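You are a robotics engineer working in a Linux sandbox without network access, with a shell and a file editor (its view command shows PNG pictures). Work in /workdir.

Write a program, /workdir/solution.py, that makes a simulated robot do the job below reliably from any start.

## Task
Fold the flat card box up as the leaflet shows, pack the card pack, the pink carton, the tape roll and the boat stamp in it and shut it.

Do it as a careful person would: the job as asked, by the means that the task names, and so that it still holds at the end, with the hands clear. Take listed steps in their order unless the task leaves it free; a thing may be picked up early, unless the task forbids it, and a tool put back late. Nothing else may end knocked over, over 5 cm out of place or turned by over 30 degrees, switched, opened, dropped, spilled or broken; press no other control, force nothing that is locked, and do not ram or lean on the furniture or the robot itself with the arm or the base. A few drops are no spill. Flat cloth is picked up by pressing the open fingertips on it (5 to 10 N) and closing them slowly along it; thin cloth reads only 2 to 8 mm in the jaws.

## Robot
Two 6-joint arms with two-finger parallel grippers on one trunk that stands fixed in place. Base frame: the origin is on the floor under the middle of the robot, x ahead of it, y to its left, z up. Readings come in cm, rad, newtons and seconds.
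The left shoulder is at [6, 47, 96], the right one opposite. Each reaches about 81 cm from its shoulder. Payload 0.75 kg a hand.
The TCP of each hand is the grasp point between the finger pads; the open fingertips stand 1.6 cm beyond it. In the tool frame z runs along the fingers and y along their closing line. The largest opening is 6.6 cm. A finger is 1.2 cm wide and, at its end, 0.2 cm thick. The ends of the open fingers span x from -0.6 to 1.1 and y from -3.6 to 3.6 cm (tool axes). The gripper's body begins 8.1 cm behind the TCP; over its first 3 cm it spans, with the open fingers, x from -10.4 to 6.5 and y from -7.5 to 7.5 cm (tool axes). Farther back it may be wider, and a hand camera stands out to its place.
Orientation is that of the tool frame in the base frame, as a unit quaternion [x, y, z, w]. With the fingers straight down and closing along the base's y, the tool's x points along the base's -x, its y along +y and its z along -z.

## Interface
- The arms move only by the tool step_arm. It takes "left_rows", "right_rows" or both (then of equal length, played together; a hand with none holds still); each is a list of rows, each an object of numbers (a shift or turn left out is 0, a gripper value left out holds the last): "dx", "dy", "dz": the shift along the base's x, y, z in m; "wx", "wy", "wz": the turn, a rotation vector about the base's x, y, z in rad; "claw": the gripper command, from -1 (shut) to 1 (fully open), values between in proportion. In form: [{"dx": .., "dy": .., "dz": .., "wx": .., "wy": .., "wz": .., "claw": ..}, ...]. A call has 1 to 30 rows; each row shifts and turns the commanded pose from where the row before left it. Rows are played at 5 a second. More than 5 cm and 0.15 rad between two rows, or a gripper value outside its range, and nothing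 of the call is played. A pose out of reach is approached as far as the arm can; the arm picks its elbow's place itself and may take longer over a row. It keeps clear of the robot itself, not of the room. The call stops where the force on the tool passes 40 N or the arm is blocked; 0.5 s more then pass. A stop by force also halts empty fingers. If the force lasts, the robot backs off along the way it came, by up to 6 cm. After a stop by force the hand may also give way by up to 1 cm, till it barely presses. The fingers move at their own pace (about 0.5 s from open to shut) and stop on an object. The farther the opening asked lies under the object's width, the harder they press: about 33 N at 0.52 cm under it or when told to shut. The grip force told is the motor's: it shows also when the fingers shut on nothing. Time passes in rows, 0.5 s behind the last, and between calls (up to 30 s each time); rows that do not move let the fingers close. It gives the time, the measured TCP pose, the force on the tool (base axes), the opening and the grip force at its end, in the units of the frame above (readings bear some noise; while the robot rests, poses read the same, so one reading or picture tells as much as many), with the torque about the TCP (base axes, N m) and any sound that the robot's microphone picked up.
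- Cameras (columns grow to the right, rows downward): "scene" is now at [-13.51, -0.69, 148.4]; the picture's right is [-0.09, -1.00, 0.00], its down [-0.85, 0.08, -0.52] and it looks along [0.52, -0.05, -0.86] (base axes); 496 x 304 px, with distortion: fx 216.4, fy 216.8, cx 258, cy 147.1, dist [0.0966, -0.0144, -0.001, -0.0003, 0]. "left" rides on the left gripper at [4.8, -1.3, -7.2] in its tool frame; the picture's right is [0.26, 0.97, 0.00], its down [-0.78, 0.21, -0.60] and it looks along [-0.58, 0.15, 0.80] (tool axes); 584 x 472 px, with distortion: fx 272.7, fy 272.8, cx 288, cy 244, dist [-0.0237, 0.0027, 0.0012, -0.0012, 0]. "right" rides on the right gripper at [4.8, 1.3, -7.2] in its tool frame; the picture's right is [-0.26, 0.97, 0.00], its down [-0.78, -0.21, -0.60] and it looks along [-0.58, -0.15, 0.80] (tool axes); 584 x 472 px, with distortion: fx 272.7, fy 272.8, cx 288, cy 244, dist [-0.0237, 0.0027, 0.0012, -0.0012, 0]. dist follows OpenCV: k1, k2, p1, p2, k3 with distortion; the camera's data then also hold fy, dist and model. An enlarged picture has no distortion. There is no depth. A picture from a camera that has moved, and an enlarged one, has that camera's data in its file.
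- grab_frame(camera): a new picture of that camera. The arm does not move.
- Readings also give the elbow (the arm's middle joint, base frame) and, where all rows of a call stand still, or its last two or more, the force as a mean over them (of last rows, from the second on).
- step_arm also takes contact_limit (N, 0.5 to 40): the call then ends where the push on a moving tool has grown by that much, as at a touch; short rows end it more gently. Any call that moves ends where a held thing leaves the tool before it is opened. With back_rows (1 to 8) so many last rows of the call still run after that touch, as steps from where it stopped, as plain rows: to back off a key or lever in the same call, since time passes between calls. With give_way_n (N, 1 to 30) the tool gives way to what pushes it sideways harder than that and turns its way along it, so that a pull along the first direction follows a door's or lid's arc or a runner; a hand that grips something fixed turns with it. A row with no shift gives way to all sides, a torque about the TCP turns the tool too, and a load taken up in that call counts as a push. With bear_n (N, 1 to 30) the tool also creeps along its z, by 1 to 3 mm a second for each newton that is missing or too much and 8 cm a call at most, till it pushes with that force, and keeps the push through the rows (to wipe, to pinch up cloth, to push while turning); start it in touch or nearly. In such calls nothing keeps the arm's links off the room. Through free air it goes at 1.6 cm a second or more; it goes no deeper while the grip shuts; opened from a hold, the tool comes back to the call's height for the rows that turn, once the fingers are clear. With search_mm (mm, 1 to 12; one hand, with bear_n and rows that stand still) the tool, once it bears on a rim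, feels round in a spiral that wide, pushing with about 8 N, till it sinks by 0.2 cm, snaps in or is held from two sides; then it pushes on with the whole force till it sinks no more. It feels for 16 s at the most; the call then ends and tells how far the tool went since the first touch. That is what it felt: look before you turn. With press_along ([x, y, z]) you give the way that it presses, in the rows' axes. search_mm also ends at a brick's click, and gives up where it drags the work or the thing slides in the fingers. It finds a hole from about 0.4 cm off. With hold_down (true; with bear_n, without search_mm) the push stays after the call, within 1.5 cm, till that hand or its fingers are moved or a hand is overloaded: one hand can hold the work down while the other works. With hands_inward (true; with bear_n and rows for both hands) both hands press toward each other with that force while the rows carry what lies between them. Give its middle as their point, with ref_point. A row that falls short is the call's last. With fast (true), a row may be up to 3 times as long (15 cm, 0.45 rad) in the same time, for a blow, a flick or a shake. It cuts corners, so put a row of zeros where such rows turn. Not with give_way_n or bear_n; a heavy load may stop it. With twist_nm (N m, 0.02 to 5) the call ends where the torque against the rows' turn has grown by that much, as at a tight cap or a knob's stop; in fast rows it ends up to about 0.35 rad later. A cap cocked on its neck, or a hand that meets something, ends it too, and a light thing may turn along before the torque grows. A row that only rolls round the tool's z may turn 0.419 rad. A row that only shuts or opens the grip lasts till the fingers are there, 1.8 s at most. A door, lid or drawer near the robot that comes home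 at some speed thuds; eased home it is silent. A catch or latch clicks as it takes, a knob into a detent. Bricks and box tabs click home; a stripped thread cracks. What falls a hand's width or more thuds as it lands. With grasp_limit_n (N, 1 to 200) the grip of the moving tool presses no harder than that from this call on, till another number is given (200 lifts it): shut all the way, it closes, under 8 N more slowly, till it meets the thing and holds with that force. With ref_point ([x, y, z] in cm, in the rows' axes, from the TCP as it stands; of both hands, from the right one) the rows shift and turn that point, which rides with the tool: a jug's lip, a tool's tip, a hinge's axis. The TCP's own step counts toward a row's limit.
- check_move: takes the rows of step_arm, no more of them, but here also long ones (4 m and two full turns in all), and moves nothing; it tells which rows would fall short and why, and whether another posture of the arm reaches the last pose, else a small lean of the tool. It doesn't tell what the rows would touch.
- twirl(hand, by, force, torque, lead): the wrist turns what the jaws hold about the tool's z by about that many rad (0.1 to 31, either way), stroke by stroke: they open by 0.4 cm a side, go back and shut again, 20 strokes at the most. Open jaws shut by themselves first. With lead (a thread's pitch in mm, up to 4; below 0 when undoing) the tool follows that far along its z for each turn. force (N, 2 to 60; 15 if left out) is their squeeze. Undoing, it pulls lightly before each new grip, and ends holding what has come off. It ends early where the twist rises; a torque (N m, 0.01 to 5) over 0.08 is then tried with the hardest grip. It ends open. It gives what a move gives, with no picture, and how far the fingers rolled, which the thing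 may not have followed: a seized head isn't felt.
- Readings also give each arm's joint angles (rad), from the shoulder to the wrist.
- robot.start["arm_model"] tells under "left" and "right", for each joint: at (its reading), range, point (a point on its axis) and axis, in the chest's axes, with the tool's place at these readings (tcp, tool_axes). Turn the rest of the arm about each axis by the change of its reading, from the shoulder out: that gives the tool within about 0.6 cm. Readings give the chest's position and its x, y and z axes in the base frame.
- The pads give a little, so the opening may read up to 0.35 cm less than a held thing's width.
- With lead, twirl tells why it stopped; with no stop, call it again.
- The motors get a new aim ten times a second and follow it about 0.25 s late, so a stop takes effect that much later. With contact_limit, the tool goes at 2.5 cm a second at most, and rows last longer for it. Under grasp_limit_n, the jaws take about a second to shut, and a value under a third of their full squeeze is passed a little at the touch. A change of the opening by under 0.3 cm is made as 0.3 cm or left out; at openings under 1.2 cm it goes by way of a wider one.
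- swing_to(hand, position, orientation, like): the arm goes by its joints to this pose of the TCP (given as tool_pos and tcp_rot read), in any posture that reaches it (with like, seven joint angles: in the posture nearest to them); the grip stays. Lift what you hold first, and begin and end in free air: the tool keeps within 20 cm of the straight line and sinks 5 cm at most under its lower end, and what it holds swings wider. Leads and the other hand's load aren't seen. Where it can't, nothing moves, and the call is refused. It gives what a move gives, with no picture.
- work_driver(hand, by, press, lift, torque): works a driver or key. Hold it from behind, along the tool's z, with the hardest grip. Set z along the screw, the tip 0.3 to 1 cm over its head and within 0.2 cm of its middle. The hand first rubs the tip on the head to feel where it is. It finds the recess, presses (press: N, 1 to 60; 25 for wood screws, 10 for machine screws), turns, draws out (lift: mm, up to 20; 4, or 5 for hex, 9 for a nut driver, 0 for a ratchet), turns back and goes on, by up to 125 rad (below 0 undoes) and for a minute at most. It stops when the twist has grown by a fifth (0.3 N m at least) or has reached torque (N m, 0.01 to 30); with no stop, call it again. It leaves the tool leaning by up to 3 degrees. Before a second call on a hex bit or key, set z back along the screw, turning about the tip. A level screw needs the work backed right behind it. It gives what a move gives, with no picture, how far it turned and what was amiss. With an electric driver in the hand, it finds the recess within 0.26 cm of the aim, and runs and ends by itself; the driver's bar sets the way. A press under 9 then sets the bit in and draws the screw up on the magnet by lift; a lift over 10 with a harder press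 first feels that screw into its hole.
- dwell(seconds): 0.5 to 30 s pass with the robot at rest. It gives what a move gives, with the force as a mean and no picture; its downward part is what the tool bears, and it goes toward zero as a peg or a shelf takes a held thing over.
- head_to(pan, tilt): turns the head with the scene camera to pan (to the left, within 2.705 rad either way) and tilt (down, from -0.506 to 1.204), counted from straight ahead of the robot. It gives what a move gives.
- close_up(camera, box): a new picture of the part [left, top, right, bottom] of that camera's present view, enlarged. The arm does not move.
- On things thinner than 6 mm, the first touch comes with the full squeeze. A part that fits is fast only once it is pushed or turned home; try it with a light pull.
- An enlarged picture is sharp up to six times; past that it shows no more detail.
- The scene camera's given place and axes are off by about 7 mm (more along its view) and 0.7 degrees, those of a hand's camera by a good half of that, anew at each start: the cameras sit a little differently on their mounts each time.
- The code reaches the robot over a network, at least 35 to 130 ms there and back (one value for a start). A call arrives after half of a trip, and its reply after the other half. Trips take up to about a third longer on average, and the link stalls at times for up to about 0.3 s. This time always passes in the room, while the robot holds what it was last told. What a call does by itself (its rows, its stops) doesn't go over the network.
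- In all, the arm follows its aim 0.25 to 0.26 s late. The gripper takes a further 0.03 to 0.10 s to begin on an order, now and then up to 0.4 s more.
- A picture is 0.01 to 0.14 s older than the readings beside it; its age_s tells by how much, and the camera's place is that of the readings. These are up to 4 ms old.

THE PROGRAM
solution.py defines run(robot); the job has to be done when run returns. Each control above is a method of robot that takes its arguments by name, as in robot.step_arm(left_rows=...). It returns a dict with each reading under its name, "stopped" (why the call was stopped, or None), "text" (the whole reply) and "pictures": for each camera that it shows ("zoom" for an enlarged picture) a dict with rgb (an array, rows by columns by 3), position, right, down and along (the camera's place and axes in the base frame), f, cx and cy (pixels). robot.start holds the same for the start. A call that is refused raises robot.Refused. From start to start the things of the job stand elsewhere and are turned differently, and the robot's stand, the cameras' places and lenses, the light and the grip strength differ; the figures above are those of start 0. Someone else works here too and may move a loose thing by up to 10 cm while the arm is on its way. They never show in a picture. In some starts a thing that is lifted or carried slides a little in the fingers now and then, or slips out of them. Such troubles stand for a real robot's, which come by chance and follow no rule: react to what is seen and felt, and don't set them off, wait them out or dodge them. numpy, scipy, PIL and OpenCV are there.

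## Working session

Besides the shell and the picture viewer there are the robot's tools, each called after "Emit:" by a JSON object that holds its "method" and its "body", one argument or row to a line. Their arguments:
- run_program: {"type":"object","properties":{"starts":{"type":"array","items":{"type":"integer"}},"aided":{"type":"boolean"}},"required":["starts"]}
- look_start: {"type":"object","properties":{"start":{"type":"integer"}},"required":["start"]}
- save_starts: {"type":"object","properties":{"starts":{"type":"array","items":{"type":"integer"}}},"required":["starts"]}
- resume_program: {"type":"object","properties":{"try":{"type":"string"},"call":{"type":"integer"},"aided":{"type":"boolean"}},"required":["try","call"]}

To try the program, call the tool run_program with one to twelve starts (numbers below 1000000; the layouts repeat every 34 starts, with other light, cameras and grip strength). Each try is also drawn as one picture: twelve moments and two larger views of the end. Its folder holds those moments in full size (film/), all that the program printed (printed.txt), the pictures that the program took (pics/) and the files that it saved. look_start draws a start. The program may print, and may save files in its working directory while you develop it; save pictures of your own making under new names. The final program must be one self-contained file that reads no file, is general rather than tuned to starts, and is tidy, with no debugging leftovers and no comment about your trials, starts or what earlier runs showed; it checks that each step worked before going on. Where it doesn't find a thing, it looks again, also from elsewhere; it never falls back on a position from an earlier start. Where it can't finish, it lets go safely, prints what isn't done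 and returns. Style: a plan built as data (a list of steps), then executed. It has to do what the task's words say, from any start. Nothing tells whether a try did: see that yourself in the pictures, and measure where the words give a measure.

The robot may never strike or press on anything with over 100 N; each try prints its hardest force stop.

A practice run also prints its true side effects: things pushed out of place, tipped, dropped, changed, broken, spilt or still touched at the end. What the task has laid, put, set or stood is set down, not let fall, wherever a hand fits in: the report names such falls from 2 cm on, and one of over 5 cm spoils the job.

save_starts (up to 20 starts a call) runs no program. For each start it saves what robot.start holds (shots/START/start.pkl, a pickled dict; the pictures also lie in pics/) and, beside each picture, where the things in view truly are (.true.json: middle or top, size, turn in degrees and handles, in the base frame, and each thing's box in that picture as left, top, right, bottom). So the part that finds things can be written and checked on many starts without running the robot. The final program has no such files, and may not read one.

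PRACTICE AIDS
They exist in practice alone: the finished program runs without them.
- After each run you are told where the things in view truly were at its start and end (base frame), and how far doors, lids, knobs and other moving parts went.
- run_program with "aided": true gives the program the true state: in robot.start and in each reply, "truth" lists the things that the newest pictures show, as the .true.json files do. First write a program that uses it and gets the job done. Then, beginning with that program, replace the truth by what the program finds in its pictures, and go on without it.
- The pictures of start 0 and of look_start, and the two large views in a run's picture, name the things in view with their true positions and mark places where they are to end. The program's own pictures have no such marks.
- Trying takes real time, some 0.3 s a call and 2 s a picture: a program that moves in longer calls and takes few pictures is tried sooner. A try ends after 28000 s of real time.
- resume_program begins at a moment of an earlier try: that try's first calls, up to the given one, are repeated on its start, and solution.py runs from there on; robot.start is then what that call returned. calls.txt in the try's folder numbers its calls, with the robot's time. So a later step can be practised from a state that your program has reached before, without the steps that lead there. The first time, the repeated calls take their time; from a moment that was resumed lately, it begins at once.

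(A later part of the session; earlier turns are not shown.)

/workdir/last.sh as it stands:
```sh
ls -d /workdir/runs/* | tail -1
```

```bash
cd /workdir; ls; ls dev tmp; wc -l dev/*.py; cat b.sh bx.sh lg.sh
```

```text
__pycache__
b.sh
bx.sh
dev
last.sh
lg.sh
mont.py
pics
runs
shots
solution.py
start0
tmp
vis.py
dev:
box.py
cal.py
calib.py
core.py
dbg.py
e.py
fold.py
moves.py
old
plan.py
sight.py
steps.py
x.py
y.py

tmp:
a.png
an1.py
an2.py
b.png
c1.py
c2.py
c3.py
cal_033_start1.pkl
cal_033_start2.pkl
cal_033_start42.pkl
geo.py
k.py
k2.py
k3.py
k4.py
log.txt
m0.png
m1.png
m2.png
o1
off.py
r.py
s1.py
s2.py
v.py
   97 dev/box.py
    1 dev/cal.py
   92 dev/calib.py
  241 dev/core.py
   49 dev/dbg.py
    7 dev/e.py
  206 dev/fold.py
   90 dev/moves.py
  175 dev/plan.py
  157 dev/sight.py
  241 dev/steps.py
   72 dev/x.py
   56 dev/y.py
 1484 total
cd /workdir; F=""; for n in "$@"; do F="$F dev/$n.py"; done; cat $F > solution.py; python3 -m py_compile solution.py
cd /workdir; ./b.sh core box plan fold moves steps cal dbg x e
cat $(/workdir/last.sh)/log.txt | cut -c1-240 | sed -E "s/ (rs|ls|rfe|lfe|rbe|lbe|fw):(8[6-9]|9[0-3])//g; s/ wt:(7[6-9]|8.) iw:(9.|10[0-3])//; s/ z 74.[12] tilt [01] / /"
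```

```bash
cd /workdir; cat dev/core.py dev/box.py dev/plan.py
```

```text
import cv2
import numpy as np
from scipy.spatial.distance import cdist
from scipy.spatial.transform import Rotation

UP = np.array([0.0, 0.0, 1.0])
TABLE = 74.0                # height of the table top
DECK_X, DECK_Z = 17.5, 82.5  # front edge and top of the robot's own deck
TIP = 1.6                   # the fingertips stand this far beyond the TCP
OPEN = 6.6


class Trouble(Exception):
    """A step could not be done as planned."""


def unit(v):
    v = np.asarray(v, float)
    return v / np.linalg.norm(v)


def turn(vector):
    return cv2.Rodrigues(np.asarray(vector, float))[0]


def rotvec(R):
    return Rotation.from_matrix(R).as_rotvec()


def about(axis, degrees):
    return turn(unit(axis) * np.radians(degrees))


def cross(a, b):
    return np.array([a[1] * b[2] - a[2] * b[1], a[2] * b[0] - a[0] * b[2], a[0] * b[1] - a[1] * b[0]])


def frame(z, y):
    """Tool axes with the fingers along z and the closing line as near to y as may be."""
    z = unit(z)
    y = unit(np.asarray(y, float) - z * np.dot(y, z))
    return np.stack([cross(y, z), y, z], 1)


class Arm:
    """Closed-form kinematics, elbow up and wrist bent one way only.

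    Joints: heading, upper arm's elevation, elbow bend, forearm roll, wrist bend, tool roll.
    `errors` holds the joints' offsets, then the shift and the tilt of the arm's foot.
    """
    LOW = np.array([-3.0, 0.165, 0.12, -3.0, 0.2, -3.0])
    HIGH = np.array([3.0, 2.9, 2.85, 3.0, 2.15, 3.0])
    STIFFNESS = np.array([250, 250, 280, 150, 200, 150])    # N m per rad

    def __init__(self, shoulder, lengths, errors=np.zeros(11)):
        self.upper, self.fore, self.hand = lengths
        self.offsets, self.shoulder, self.foot = errors[:6], shoulder + errors[6:9], turn(np.r_[errors[9:11], 0])

    @staticmethod
    def axes(heading, elevation):
        c, s, ce, se = np.cos(heading), np.sin(heading), np.cos(elevation), np.sin(elevation)
        return np.array([[ce * c, ce * s, se], [-s, c, 0], [-se * c, -se * s, ce]])

    def joints(self, p, R):
        _, y, z = R.T @ self.foot
        a, b, w = self.upper, self.fore, (p - self.shoulder) @ self.foot - z * self.hand
        d, heading, slope = np.linalg.norm(w), np.arctan2(w[1], w[0]), np.arctan2(w[2], np.hypot(w[0], w[1]))
        up, down = np.arccos(np.clip([(a * a + d * d - b * b) / (2 * a * d), (b * b + d * d - a * a) / (2 * b * d)], -1, 1))
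        f, s, n = self.axes(heading, slope - down)
        roll, bend = np.arctan2(z @ s, -z @ n), np.arccos(min(1.0, z @ f))
        pin = s * np.cos(roll) + n * np.sin(roll)
        return np.array([heading, slope + up, up + down, roll, bend, np.arctan2(cross(pin, y) @ z, pin @ y)]) - self.offsets

    def links(self, q):
        """Elbow, wrist, TCP and tool axes."""
        q = q + self.offsets
        elbow = self.shoulder + self.upper * self.foot @ self.axes(q[0], q[1])[0]
        f, s, n = self.axes(q[0], q[1] - q[2]) @ self.foot.T
        z = np.cos(q[4]) * f + np.sin(q[4]) * (s * np.sin(q[3]) - n * np.cos(q[3]))
        pin = s * np.cos(q[3]) + n * np.sin(q[3])
        y = pin * np.cos(q[5]) + cross(z, pin) * np.sin(q[5])
        wrist = elbow + self.fore * f
        return elbow, wrist, wrist + self.hand * z, np.array([cross(y, z), y, z]).T

    def pose(self, q):
        return self.links(q)[2:]

    def give(self, q, force):
        """How far (cm) the command has to lie beyond the fingertips for them to push with this force (N)."""
        def tips(q):
            p, R = self.pose(q)
            return p + TIP * R[:, 2]
        J = np.array([(tips(q + d) - tips(q)) / 0.1 for d in np.eye(6) * 1e-3]).T
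        return 100 * J @ (J.T @ force / self.STIFFNESS)

    def slack(self, q):
        return min((q - self.LOW).min(), (self.HIGH - q).min())

    def balls(self, q, width):
        """Spheres (x, y, z, radius) round the gripper and forearm; the first two are the fingertips."""
        elbow, wrist, p, R = self.links(q)
        half = width / 2
        tool = np.array([(0, s * (half + y), z, r) for y, z, r in
                         ((0.3, 0.8, 0.6), (0.7, -1.2, 1.0), (1.2, -3.6, 1.6), (1.1, -6.3, 1.8)) for s in (-1, 1)]
                        + [(-0.3, y, -9.4, 2.3) for y in (-5.6, -2.8, 0, 2.8, 5.6)]
                        + [(-5, 0, -11, 2.2), (-8.3, 0, -10.6, 2.9), (5, 0, -8.3, 1.9), (6, 0, -11, 2.3),
                           (0, 0, -13, 3), (0, 0, -17, 3)])
        tool[:, :3] = p + tool[:, :3] @ R.T
        return np.vstack([tool] + [np.r_[wrist + (elbow - wrist) * t, 3.5] for t in np.linspace(0, 1, 6)])


def between(way, step, swing):
    """Poses along straight legs through the waypoints (position, axes, opening)."""
    for (p, R, w), (goal, G, w1) in zip(way, way[1:]):
        shift, spin = goal - p, rotvec(G @ R.T)
        n = int(max(1, np.ceil(np.linalg.norm(shift) / step), np.ceil(np.linalg.norm(spin) / swing)))
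        for t in np.arange(1, n + 1) / n:
            yield p + shift * t, turn(spin * t) @ R, w + (w1 - w) * t


class Hand:
    """One arm with its gripper.

    `motors` is the arm as it is read and commanded, `arm` as it truly stands.
    Commands lead the wanted pose by the joints' friction and sag, and by `push` against a resistance.
    """

    def __init__(self, bot, side, model):
        self.bot, self.side = bot, side
        points = np.vstack([model["point"][1::2], model["tcp"]]) + bot.last["chest position"]
        self.build = points[0], np.linalg.norm(np.diff(points, axis=0), axis=1)
        self.motors = self.arm = Arm(*self.build)
        self.errors = np.zeros(17)
        self.sag = np.radians([0, 0.9, -0.5, 0, 0, 0])
        self.band = np.radians([0.15, 0.7, 0.35, 0.2, 0.25, 0.2])
        self.doubt = np.array([np.diag(np.radians([0.3, band]) ** 2) for band in (0.1, 0.25, 0.15, 0.1, 0.1, 0.1)])
        self.restart()
        self.learnt_at = self.q

    def correct(self, errors):
        """Take these errors of the arm (11) and of its camera's mount (6) into account from now on."""
        self.errors, self.arm = errors, Arm(*self.build, errors)
        self.aim = (*self.pose, self.aim[2])

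    def restart(self):
        """Go on from the measured pose after a call that has moved the command by itself."""
        self.aim, self.play, self.push, self.lost = (*self.pose, self.opening), np.zeros(6), np.zeros(6), True
        self.command = self.motors.pose(self.q + self.sag)

    @property
    def reading(self):
        last = self.bot.last
        return np.array(last[self.side + "_tool_pos"], float), Rotation.from_quat(last[self.side + "_tcp_rot"]).as_matrix()

    @property
    def q(self):
        return self.motors.joints(*self.reading)

    @property
    def pose(self):
        return self.arm.pose(self.q)

    @property
    def balls(self):
        return self.arm.balls(self.q, self.opening)

    @property
    def opening(self):
        return self.bot.last[self.side + "_gripper_width"]

    @property
    def grip(self):
        return self.bot.last[self.side + "_finger_force"]

    @property
    def force(self):
        return np.array(self.bot.last[self.side + "_force"], float)

    def rows(self, poses):
        """The rows that lead through these poses; the hand takes it that they will be played."""
        q, (c, C), play, rows = self.arm.joints(*self.aim[:2]), self.command, self.play, []
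        for p, R, width in poses:
            goal = self.arm.joints(p, R)
            if self.arm.slack(goal) < -0.05 or np.abs(goal - q).max() > 1.0:
                raise Trouble(f"the {self.side} arm can't get to {np.round(p)}")
            play, q = np.clip(play + (goal - q) / 0.002, -1, 1), goal
            a, A = self.motors.pose(q + self.band * play + self.sag + self.push)
            d = np.r_[(a - c) / 100, rotvec(A @ C.T)]
            n = int(np.ceil(max(np.linalg.norm(d[:3]) / 0.049, np.linalg.norm(d[3:]) / 0.147, 1e-6)))
            row = dict(zip(("dx", "dy", "dz", "wx", "wy", "wz"), map(float, d / n)))
            rows += [dict(row, claw=float(np.clip(2 * width / OPEN - 1, -1, 1)))] * n
            c, C = a, A
        self.command, self.aim, self.play = (c, C), (p, R, width), play
        return rows

    def play_rows(self, poses, free, **options):
        if free:
            self.push = np.zeros(6)
        rows = self.rows(poses)
        for i in range(0, len(rows), 30):
            stopped = self.bot.call("step_arm", **{self.side + "_rows": rows[i:i + 30]}, **options)["stopped"]
            if stopped:
                self.restart()
                return stopped
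        if free:
            self.learn()
        return None

    def learn(self):
        """Update sag and friction band of each joint from where a move through free air has ended."""
        q = self.q
        if self.lost:
            self.command, self.lost = self.motors.pose(q + self.sag + self.band * self.play), False
        self.doubt[:, 0, 0] += np.radians(0.05 + 1.0 * np.abs(q - self.learnt_at).max()) ** 2
        h = np.c_[np.ones(6), self.play]
        gain = np.einsum("jab,jb->ja", self.doubt, h)
        gain /= (gain * h).sum(1, keepdims=True) + np.radians(0.12) ** 2
        lead = self.motors.joints(*self.command) - q
        self.band = np.clip(self.band + gain[:, 1] * (lead - self.sag - self.band * self.play), 0, np.radians(1.3))
        self.sag = lead - self.band * self.play
        self.doubt -= np.einsum("ja,jb,jbc->jac", gain, h, self.doubt)
        self.aim, self.learnt_at = (*self.pose, self.aim[2]), q

    def move(self, way, step=3.0, swing=0.11, free=False, **options):
        """Straight legs through the waypoints; returns why it was stopped, if it was."""
        return self.play_rows(between([self.aim] + list(way), step, swing), free, **options)


class Bot:
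    def __init__(self, robot, models):
        self.robot, self.last = robot, robot.start
        self.left, self.right = (Hand(self, side, models[side]) for side in ("left", "right"))

    def other(self, hand):
        return self.left if hand is self.right else self.right

    def call(self, name, **arguments):
        reply = getattr(self.robot, name)(**arguments)
        if "left_tool_pos" in reply:
            self.last = reply
        return reply


# ---------------------------------------------------------------- the card box

CARD = 0.28                 # thickness of the card
HALF_U, HALF_V, WALL = 8.65, 6.66, 4.32


def oblong(u0, u1, v0, v1):
    return [(u0, v0), (u1, v0), (u1, v1), (u0, v1)]


def blank():
    """Panels of the flat blank: parent, a point of the crease, outward direction and outline.

    u runs along the front wall to the right, v from the front wall to the lid.
    """
    tab = [(-8.0, -15.85), (-6.35, -15.85), (-6.35, -16.15), (-2.9, -16.15), (-2.9, -15.85)]
    panels = {
        "floor": (None, (0, 0), (0, 0), oblong(-HALF_U, HALF_U, -HALF_V, HALF_V)),
        "front wall": ("floor", (0, -HALF_V), (0, -1), oblong(-8.75, 8.75, -10.96, -HALF_V)),
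        "wall top": ("front wall", (0, -10.96), (0, -1), oblong(-8.3, 8.3, -11.64, -10.96)),
        "inner wall": ("wall top", (0, -11.64), (0, -1),
                       [(-8.3, -11.64)] + tab + [(-u, v) for u, v in tab[::-1]] + [(8.3, -11.64)]),
        "back wall": ("floor", (0, HALF_V), (0, 1), oblong(-HALF_U, HALF_U, HALF_V, 10.98)),
        "lid": ("back wall", (0, 10.98), (0, 1), oblong(-8.21, 8.21, 10.98, 23.25)),
        "lid flap": ("lid", (0, 23.25), (0, 1), [(-7.75, 23.25), (7.75, 23.25), (6.55, 26.7), (-6.55, 26.7)]),
    }
    right = {
        "side": ("floor", (HALF_U, 0), (1, 0), oblong(HALF_U, 12.98, -6.31, 6.31)),
        "front ear": ("side", (10.85, -6.31), (0, -1),
                      [(8.93, -6.31), (8.93, -12), (11.8, -12), (12.78, -10), (12.78, -6.31)]),
        "back ear": ("side", (10.85, 6.31), (0, 1),
                     [(8.93, 6.31), (12.78, 6.31), (12.78, 9.4), (11.8, 11.35), (8.93, 11.35)]),
        "lid wing": ("lid", (8.21, 17.1), (1, 0), [(8.21, 11.6), (8.9, 11.8), (9.6, 12.3), (10.3, 13.05), (11.0, 14.2),
                                                   (11.7, 15.5), (11.7, 21.3), (8.21, 22.6)]),
    }
    for hand, sign in (("right", 1), ("left", -1)):
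        for name, (parent, crease, out, outline) in right.items():
            panels[f"{hand} {name}"] = (f"{hand} side" if parent == "side" else parent, (sign * crease[0], crease[1]),
                                        (sign * out[0], out[1]), [(sign * u, v) for u, v in outline][::sign])
    return {name: (parent, np.r_[crease, 0.0], np.r_[out, 0.0], np.c_[outline, np.zeros(len(outline))])
            for name, (parent, crease, out, outline) in panels.items()}


PANELS = blank()
CREASES = [name for name in PANELS if name != "floor"]


def spread(outline, step):
    """Points over a panel and along its rim."""
    low, high = outline.min(0), outline.max(0)
    grid = [(u, v) for u in np.arange(low[0] + step / 2, high[0], step) for v in np.arange(low[1] + step / 2, high[1], step)]
    inner = [(u, v, 0) for u, v in grid if cv2.pointPolygonTest(outline[:, :2].astype(np.float32), (u, v), False) > 0]
    rim = [a + (b - a) * t for a, b in zip(outline, np.roll(outline, -1, 0))
           for t in np.arange(0, 1, step / max(step, np.linalg.norm(b - a)))]
    return np.array(inner + rim)


DOTS = {name: spread(panel[3], 1.5) for name, panel in PANELS.items()}


class Box:
    """Where the floor's middle is, how its axes lie, and the angle of each crease in degrees."""

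    def __init__(self, middle, axes, angles=None):
        self.middle, self.axes = np.array(middle, float), np.array(axes, float)
        self.angles = dict(dict.fromkeys(CREASES, 0.0), **(angles or {}))

    @property
    def yaw(self):
        return np.degrees(np.arctan2(self.axes[1, 0], self.axes[0, 0]))

    def folded(self, angles):
        return Box(self.middle, self.axes, dict(self.angles, **angles))

    def place(self, name):
        """Rotation and shift that take a panel's points from the flat blank to the room."""
        parent, crease, out, _ = PANELS[name]
        if parent is None:
            return self.axes, self.middle
        R, t = self.place(parent)
        F = about(cross(out, UP), self.angles[name])
        return R @ F, t + R @ (crease - F @ crease)

    def point(self, name, u, v, w=0.0):
        R, t = self.place(name)
        return R @ (u, v, w) + t

    def hinge(self, name):
        """The crease's middle, the way the panel would point unfolded, and the way it folds to."""
        parent, crease, out, _ = PANELS[name]
        R, t = self.place(parent)
        return R @ crease + t, R @ out, R[:, 2]

    def dots(self, names=PANELS):
        return np.vstack([DOTS[name] @ R.T + t for name in names for R, t in [self.place(name)]])


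# ---------------------------------------------------------------- choosing and reaching poses

FINGERS = 8                 # the first spheres of an arm are those of its fingers
ALONG, INWARD = unit([1, -1, 0]), unit([1, 1, 0])


def leaning(closing, lean=(0, 0, 0)):
    """Tool axes: fingers down, then the wrist leant along `lean`, whose length is in degrees."""
    R, degrees = frame(-UP, closing), np.linalg.norm(lean)
    return about(cross(UP, lean), degrees) @ R if degrees > 1e-6 else R


def at(point, R, width=0.0, finger=0):
    """The pose that has the fingertips' middle, or with finger = 1 or -1 that fingertip, at the point."""
    return point - R @ (0, finger * width / 2, TIP), R, width


def shifted(pose, shift):
    return pose[0] + shift, pose[1], pose[2]


def gap_to_dots(balls, dots):
    return cdist(balls[:, :3], dots).min(1) - balls[:, 3]


def crowding(balls, others):
    gaps = cdist(balls[:, :3], others[:, :3]) - balls[:, 3:] - others[:, 3]
    return max(0.0, 1 - (gaps.min() - 1.0) / 3.0)


class Keep:
    """Points of the box to keep off: all of them with the gripper's body, those that stand up with the fingers too.

    The fingers may touch the panels named in `worked`.
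    """

    def __init__(self, boxes, worked=()):
        self.body = np.vstack([box.dots() for box in boxes])
        rest = np.vstack([box.dots([name]) for box in boxes for name in PANELS if name not in worked] + [UP * 500])
        self.fingers = rest[rest[:, 2] > TABLE + 2.2]


def strain(hand, pose, keep, aloft=False):
    """How cramped a pose is (0 is free, 1 touches the room, the box or a joint's end), and the arm's spheres."""
    bot = hand.bot
    q = hand.arm.joints(*pose[:2])
    balls = hand.arm.balls(q, pose[2])
    x, z, r = balls[:, 0], balls[:, 2], balls[:, 3]
    body = slice(0 if aloft else FINGERS, None)
    beside = np.maximum(0, bot.table_edge - balls[:, :3] @ INWARD)
    gaps = [(hand.arm.slack(q), 0.3),
            ((np.hypot(np.maximum(0, x - DECK_X), np.maximum(0, z - DECK_Z)) - r).min() - 1.0, 2.5),
            ((np.hypot(beside, np.maximum(0, z - TABLE)) - r)[body].min() - 0.3, 1.5),
            (gap_to_dots(balls[body], bot.things).min() - 0.5, 2.0),
            (gap_to_dots(balls[body], keep.body).min(), 1.5),
            (gap_to_dots(balls[:FINGERS], keep.fingers).min(), 1.2)]
    hand.why = int(np.argmax([1 - gap / wanted for gap, wanted in gaps]))
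    return max(max(0.0, 1 - gap / wanted) for gap, wanted in gaps), balls


def rate(hand, make, settings, keep):
    """The workable settings of a stroke, best first: (cost, setting, spheres swept).

    `settings` holds pairs of an extra cost and the arguments with which `make` gives the stroke's poses.
    """
    rated, why = [], [0] * 7
    for extra, setting in settings:
        worst, swept, q0 = 0.0, [], None
        for pose in make(*setting):
            q = hand.arm.joints(*pose[:2])
            cramped, balls = strain(hand, pose, keep)
            worst, q0 = max(worst, cramped, 0 if q0 is None else np.abs(q - q0).max() - 1.2), q
            swept.append(balls)
            if worst >= 1:
                why[hand.why if cramped >= 1 else 6] += 1
                break
        else:
            rated.append((extra + worst ** 2, setting, np.vstack(swept)))
    if not rated: log('   none fits', hand.side, why)
    return sorted(rated, key=lambda r: r[0])


def best_pair(firsts, seconds, what):
    """The settings for two hands that cost least together and keep the hands apart."""
    best, least = None, np.inf
    for a in firsts:
        for b in seconds:
            if a[0] + b[0] >= least:
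                break
            crowded = crowding(a[2], b[2])
            if crowded < 1 and a[0] + b[0] + crowded ** 2 < least:
                best, least, parts = (a[1], b[1]), a[0] + b[0] + crowded ** 2, (a[0], b[0], crowded)
    if best is None:
        raise Trouble(f"there is no room to {what}")
    log('   chose', what, np.array(parts), best)
    return best


def choose(hand, make, settings, keep, what):
    """The best setting of a stroke while the other hand stays where it is."""
    return best_pair(rate(hand, make, settings, keep), [(0, None, hand.bot.other(hand).balls)], what)[0]


def travel(hand, goal, box):
    """Through free air to the goal, by the shortest of a few routes that keeps clear."""
    arm, width = hand.arm, goal[2]
    q0, q1 = arm.joints(*hand.aim[:2]), arm.joints(*goal[:2])

    def raised(q, by):
        return q + by * np.array([0, 1, -0.3, 0, 0, 0])

    def drawn_in(q):
        return np.r_[q[0], 1.7, 2.0, 0, 1.25, (q0[5] + q1[5]) / 2]

    routes = [[]] + [[raised(q0, by), raised(q1, by)] for by in (0.1, 0.2, 0.35)]
    routes += [[raised(q0, by), drawn_in(q0), drawn_in(q1), raised(q1, by)] for by in (0.1, 0.3)]
    if abs(q1[0] - q0[0]) > 0.9:
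        routes = routes[-2:]
    best, least = None, np.inf
    others, keep = hand.bot.other(hand).balls, Keep([box])

    def cramped(pose):
        own, balls = strain(hand, pose, keep, aloft=True)
        return max(own, crowding(balls, others))

    floor = max(0.3, *(cramped((*arm.pose(q), width)) for q in (q0, q1)))
    for route in routes:
        stops, poses = [q0] + route + [q1], []
        for a, b in zip(stops, stops[1:]):
            n = int(max(1, np.abs(b - a) @ [1, 0.7, 0.7, 0.7, 0.7, 0.7] / 0.13, abs(b[0] - a[0]) / 0.07))
            poses += [(*arm.pose(a + (b - a) * t), width) for t in np.arange(1, n + 1) / n]
        worst = max(map(cramped, poses))
        if worst < least:
            best, least = poses, worst
        if worst <= floor + 0.1:
            break
    if least > max(1.0, floor + 0.1):
        raise Trouble(f"the {hand.side} hand finds no free way")
    if hand.play_rows(best, True):
        raise Trouble(f"the {hand.side} hand met something on its way")


def heading(degrees):
    return np.array([np.cos(np.radians(degrees)), np.sin(np.radians(degrees)), 0])


def leeway(bot, box):
    """How far (cm) the box is from the deck, from the other things, and from tipping off the table."""
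    dots = box.dots()
    raised = dots[dots[:, 2] > TABLE + 2.6]
    return min(raised[:, 0].min(initial=99) - DECK_X - 0.3, cdist(dots, bot.things).min() - 0.5,
               box.middle @ INWARD - bot.table_edge - 4)


def fitted_in(bot, box):
    """The box shifted as little as will give it room."""
    shifts = sorted((np.array([x, y, 0.0]) for x in range(-5, 6) for y in range(-5, 8)), key=np.linalg.norm)
    best, least = None, np.inf
    for shift in shifts:
        if np.linalg.norm(shift) >= least:
            break
        moved = Box(box.middle + shift, box.axes, box.angles)
        cost = np.linalg.norm(shift) + 8 * max(0, 1.0 - leeway(bot, moved))
        if cost < least:
            best, least = moved, cost
    return best


def passage(bot, box, middle, yaw):
    """States of the box on a clear way over the table to that place."""
    count = int(max(abs(yaw - box.yaw) / 12, np.linalg.norm(middle - box.middle) / 4)) + 1
    return [box] + [fitted_in(bot, Box(box.middle + (middle - box.middle) * t, about(UP, box.yaw + (yaw - box.yaw) * t), box.angles))
                    for t in np.arange(1, count + 1) / count]
```

```bash
cd /workdir; cat dev/fold.py dev/moves.py
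```

```text
# ---------------------------------------------------------------- strokes: the poses of a hand, given the box

def grip_pose(box, name, along, reach, width, skew, flip, off=0.0):
    """Jaws about a panel, the tips `reach` from its crease and `off` to its outer side."""
    c, out, normal = box.hinge(name)
    axis = cross(out, normal)
    F = about(axis, box.angles[name])
    R = F @ about(normal, skew) @ frame(-out, normal * flip)
    return at(c + axis * along + F @ (out * reach - normal * off), R, width)


def backed(pose, by):
    return shifted(pose, -by * pose[1][:, 2])


def pin_stroke(box, name):
    def make(u, v, tilt, toward, spin):
        return [at(box.point(name, u, v, CARD / 2), leaning(heading(spin), heading(toward) * tilt))]
    return make


def pin_settings(spots):
    leans = [(0, 0)] + [(tilt, toward) for tilt in (15, 30) for toward in range(0, 360, 45)]
    return [(cost + tilt / 150, (u, v, tilt, toward, spin))
            for cost, u, v in spots for tilt, toward in leans for spin in range(0, 360, 45)]


def skews(limit, step=10):
    return [(abs(skew) / 100, (skew, flip)) for skew in range(-limit, limit + 1, step) for flip in (1, -1)]


def start_stroke(box):
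    """Take the overhanging right front ear in the jaws and turn the right side up by it."""
    def make(skew, flip):
        def pose(angle, width, off=0.0):
            return grip_pose(box.folded({"right side": angle}), "right side", 9.0, 1.6, width, skew, flip, off)
        return [backed(pose(45, 6, 2), 4), pose(45, 6, 2), pose(45, 2.5, 0.6), pose(45, 0)] + \
               [pose(angle, 0) for angle in (60, 75, 90, 100, 85, 70, 52)] + [pose(52, 3), backed(pose(52, 3), 5)]
    return make


def wall_stroke(name, along, boxes, reach=2.0):
    """Take a wall in the jaws, lead it through these states of the box and let go."""
    def make(skew, flip):
        def pose(box, width):
            low = np.clip((75 - box.angles[name]) / 25, 0, 1)
            return grip_pose(box, name, along, reach, width, skew, flip, -0.33 if name == "front wall" else -0.22 * low * width)
        return [backed(pose(boxes[0], 3), 4), pose(boxes[0], 3)] + [pose(box, 0) for box in boxes] + \
               [pose(boxes[-1], 2), backed(pose(boxes[-1], 2), 5)]
    return make


def hinged(box, name, by):
    """The box with that panel left where it is and all the rest turned up about its crease."""
    c, out, normal = box.hinge(name)
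    F = about(cross(out, normal), -by)
    return Box(c + F @ (box.middle - c), F @ box.axes, dict(box.angles, **{name: box.angles[name] + by}))


def press_stroke(box, name, length):
    """One finger pad pushes a raised panel over, and its tip lays it flat."""
    c, out, normal = box.hinge(name)
    axis, start = cross(out, normal), box.angles[name] - 8

    def make(along, first, last, skew, flip):
        def pose(angle):
            lean = np.interp(angle, [45, 110], [first, last])
            L, F = about(axis, -lean), about(axis, angle)
            way = L @ -normal if angle < 90 - lean else F @ -out
            edge = c + axis * along + F @ (out * length - normal * CARD / 2)
            point = edge + way * min(np.interp(angle, [40, 70], [1.3, 0.9]), (edge[2] - TABLE - 0.45) / max(0.1, -way[2]))
            return at(point, L @ about(out, skew) @ frame(-normal, out * flip), 4.0, flip)
        poses = [pose(angle) for angle in np.linspace(start, 136, int((136 - start) / 12) + 2)]
        return [shifted(poses[0], out * 1.2)] + poses
    return make


def ear_stroke(box, name):
    """One fingertip drags an ear round, low down so that the side wall stays up; then the jaws pinch the two together."""
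    crease, out = PANELS[name][1:3]
    inward, out, up = box.axes @ (-np.sign(crease[0]), 0, 0), box.axes @ out, box.axes[:, 2]
    foot, radius = box.point("floor", np.sign(crease[0]) * HALF_U, crease[1]), 4.4 if "front" in name else 3.9

    spin = cross(out, inward)

    def make(skew, last, flip):
        def pose(angle):
            late, F = np.interp(angle, [45, 100], [0, 1]), about(spin, np.clip(angle, -50, 25))
            R = leaning(inward * flip, (1 - late) * F @ (skew * out - 23 * inward) + late * (skew * out - last * inward))
            point = foot + radius * about(spin, angle) @ out + up * np.interp(angle, [0, 90], [1.1, 1.5])
            return at(point, R, np.interp(angle, [45, 85], [0, 6]), flip)
        first = min(box.angles[name], 100) - 28
        poses = [pose(angle) for angle in np.linspace(first, 130, int((130 - first) / 15) + 2)]
        return poses + [at(foot - out * 3.0 + inward * 0.3 + up * 1.6, poses[-1][1], width) for width in (3.5, 0.0)]
    return make


FRONT = ("front wall", "wall top", "inner wall")
ROLL = [(-3, 0, 0), (10, 5, 3), (25, 12, 6), (42, 20, 10), (62, 22, 10), (80, 22, 8), (91, 26, 10), (92, 38, 14), (91, 50, 20),
        (84, 58, 30), (80, 64, 42), (81, 70, 52), (83, 75, 62), (86, 79, 72), (88, 82, 81)]


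def roll_stroke(box):
    """One finger lifts the front wall and rolls its inner part over; then the jaws pinch the two together."""
    U, V, W = box.axes.T

    def make(u, first, last, skew, flip):
        def pose(angles):
            total, bent = sum(angles), box.folded(dict(zip(FRONT, angles)))
            lean = np.interp(total, [30, 120, 190], [first, last, 0])
            R = about(U, lean) @ about(V, skew) @ frame(-W, V * flip)
            point = bent.point("inner wall", u, -15.85, -CARD / 2)
            point += 1.8 * R[:, 2] if total < 90 - lean else np.interp(total, [100, 150], [1.3, 0.8]) * bent.place("inner wall")[0][:, 1]
            return at(point, R, np.interp(total, [120, 170, 200, 220, 237, 251], [0, 5.8, 5.8, 4.2, 3.0, 2.1]), flip)
        poses = [pose(angles) for angles in ROLL]
        return [shifted(poses[0], -V * 3)] + poses + [at(box.point("floor", u, -6.3, 1.0), poses[-1][1], 0.0)]
    return make


def tipped(box, by):
    """The box tipped forward over the foot of its front wall."""
    F, foot = about(box.axes[:, 0], by), box.point("floor", 0, -HALF_V)
    return Box(foot + F @ (box.middle - foot), F @ box.axes, box.angles)


def lift_stroke(box):
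    """Take the raised lid's end in the jaws and stand the back wall up by it."""
    def make(along, skew, flip):
        def pose(angle, width):
            return grip_pose(box.folded({"back wall": angle, "lid": 0}), "lid", along, 10.8, width, skew, flip)
        return [backed(pose(38, 5.5), 9), pose(38, 5.5)] + [pose(angle, 0) for angle in (42, 60, 75, 88, 99, 80, 65, 50)] + \
               [pose(50, 3), backed(pose(50, 3), 7)]
    return make


def bend_stroke(box, name, last):
    """Take a wing or the flap of the lid in the jaws, turn it about its crease and let it spring back."""
    def make(along, skew, flip, lid):
        def pose(angle, width):
            back = box.angles["back wall"] + lid * np.clip(angle / last, 0, 1)
            return grip_pose(box.folded({name: angle, "back wall": back}), name, along, 1.8, width, skew, flip)
        first, rest = box.angles[name], 0.565 * last - 2
        return [backed(pose(first, 4), 6), pose(first, 4)] + [pose(angle, 0) for angle in np.linspace(first, last, 8)] + \
               [pose(angle, 0) for angle in np.linspace(last, rest, 4)[1:]] + [pose(rest, 2), backed(pose(rest, 2), 6)]
    return make


def pinch_stroke(box, name):
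    """One finger lies behind the lid, the other on the rim of a wing or the flap: shutting, they crease it sharply."""
    def make(along, skew, flip, behind, upright):
        lift = max(0, upright - box.angles["back wall"] - box.angles["lid"])

        def pose(angle, wider, raised=1.0):
            c, out, normal = box.folded({key: box.angles[key] + raised * lift / 2 for key in ("back wall", "lid")}).hinge(name)
            axis = cross(out, normal)
            back = c + axis * along - out * behind - normal * CARD / 2
            span = c + axis * along + about(axis, angle) @ (out * 3.45 - normal * CARD / 2) - back
            tilt = np.degrees(np.arctan2(span @ out, span @ normal)) - 8 * np.cos(np.radians(skew))
            F = about(axis, -max(0, tilt - (1 - raised) * lift * (name == "lid flap")))
            R, width = F @ about(normal, skew) @ frame(-out, normal * flip), np.clip(span @ F @ normal + wider, 0, OPEN)
            return at(back - F @ normal * max(0, wider) / 2 * (1 - raised * (lift > 0)), R, width, -flip)
        first = box.angles[name]
        last = pose(175, -1)
        return [backed(pose(first, 1.4, 0), 6), pose(first, 1.4, 0), pose(first, 1.0, 0.5), pose(first, 0.6)] + \
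               [pose(angle, -0.3) for angle in np.linspace(first + 5, 160, 9)] + [last, last, pose(130, 1, 0.5), backed(pose(130, 1, 0.5), 6)]
    return make


def shut_stroke(box):
    """One finger pushes the lid up from behind, over and down; the other comes to lie behind the back wall."""
    U, V, W = box.axes.T
    back, lid = box.angles["back wall"], box.angles["lid"]

    def make(u, skew, flip):
        def pose(back, lid, off=0.0):
            total = back + lid
            v = 10.98 + np.interp(total, [70, 110, 120, 145], [10.3, 7.5, 7.0, 5.5])
            point = box.folded({"back wall": back, "lid": lid}).point("lid", u, v, -np.interp(total, [45, 75], [1.3, 0.2]) - off)
            span = (HALF_V + CARD / 2 - (point - box.middle) @ V) / OPEN
            lean = min(50, np.degrees(np.arccos(np.clip(span, 0, 1))))
            return at(point, about(U, -lean) @ frame(-W, V * flip) @ about((0, 1, 0), skew), np.interp(total, [105, 135], [0, OPEN]), -flip)
        totals = [total for total in range(50, 151, 10) if total > back + lid + 4] + [168, 175, 183]
        backs = np.interp(totals, [back + lid, 120, 140], [back, 80, 90])
        first = pose(back, lid, 1.2)
        return [backed(first, 6), first] + [pose(b, total - b) for b, total in zip(backs, totals)]
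    return make


TUCK = [(60, 0), (60, 72), (61, 84), (63, 95), (66, 104), (70, 108), (75, 107), (80, 103)]


def tuck_stroke(box):
    """The fingertips first bear on the front wall's top, then push the flap in behind it."""
    U, V, W = box.axes.T

    def make(u, lean, skew, flip):
        R = about(U, lean) @ about(V, skew) @ frame(-W, V * flip)

        def pose(lid, flap, off=0.0):
            bent = box.folded({"back wall": 90, "lid": lid, "lid flap": max(flap, box.angles["lid flap"])})
            return at(bent.point("lid flap", u, 25.4, -CARD / 2 - 0.1 - off), R)
        hold = at(box.point("floor", u, -6.4, WALL + CARD / 2), R)
        return [hold, backed(hold, 7), pose(*TUCK[0], 1.5)] + [pose(*angles) for angles in TUCK]
    return make


# ---------------------------------------------------------------- plain moves

PARK = {"left": np.array([30.0, 42.0, 100.0]), "right": np.array([34.0, -30.0, 100.0])}
STILL = [{"dx": 0.0}]


def natural(hand, point, spin=0.0):
    """Tool axes that lean toward the shoulder only as far as the reach needs."""
    back = (hand.arm.shoulder - point) * (1, 1, 0)
    lean = np.clip((np.linalg.norm(back) - 55) * 2.6, 0, 45)
    return leaning(about(UP, spin) @ cross(back, UP), unit(back) * lean)


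def park(hand, box):
    place = PARK[hand.side]
    if np.linalg.norm(hand.pose[0] - place) > 4:
        travel(hand, (place, natural(hand, place), OPEN), box)


def lead(hand, way, step=0.8, free=False):
    """Follow the poses; where the opening changes much, the hand waits for its fingers."""
    poses, width = [], hand.aim[2]
    for pose in way:
        poses += [pose] * (3 if abs(pose[2] - width) > 1.4 else 1)
        width = pose[2]
    if hand.move(poses, step, 0.08, free):
        raise Trouble(f"the {hand.side} hand was stopped")


def urge(hand, way, most=0.07):
    """Follow the poses against a resistance: the command runs ahead by what the hand falls short."""
    for pose in way:
        for _ in range(3):
            lead(hand, [pose])
            hand.push = np.clip(hand.push + 0.8 * (hand.arm.joints(*pose[:2]) - hand.q), -most, most)
            if np.linalg.norm(hand.pose[0] - pose[0]) < 0.45:
                break


def ease(hand):
    """Take the push out of the command."""
    hand.push, hand.aim = np.zeros(6), (*hand.pose, hand.aim[2])


def settle(hand, pose):
    for _ in range(4):
        lead(hand, [pose], 1.0, True)
        if np.linalg.norm(hand.pose[0] - pose[0]) < 0.15:
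            break


def hover(hand, pose, box, height=6.0):
    travel(hand, shifted(pose, UP * height), box)


def alight(hand, pose):
    lead(hand, [shifted(pose, UP * 2)], 3.0, True)
    settle(hand, pose)


def bear(hand, newtons, direction=-UP, **options):
    """Creep on till the fingertips push that hard in this direction."""
    beyond = hand.arm.give(hand.q, direction * (newtons + 3))
    hand.bot.call("step_arm", **{hand.side + "_rows": STILL * 10}, bear_n=newtons, press_along=unit(beyond).tolist(), **options)
    hand.restart()
    hand.command = (hand.command[0] + beyond, hand.command[1])


def pin(hand, pose, newtons=20):
    """From above the pose, set the fingertips down and keep them pushing."""
    alight(hand, shifted(pose, UP * 0.6))
    bear(hand, newtons, hold_down=True)


def rise(hand, by=7.0):
    p, R = hand.pose
    lead(hand, [(p + unit(UP - R[:, 2]) * d, R, hand.aim[2]) for d in (0.1, 0.5, 1.2, by)], 3.0, True)


def knead(hand, way):
    """Follow the poses one by one while the jaws work on card that gives way under them."""
    for pose in way:
        for _ in range(3):
            stopped = hand.move([pose, pose], 1.0, 0.08)
            if not stopped:
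                break
            if "held thing" not in stopped:
                raise Trouble(f"the {hand.side} hand was stopped")
```

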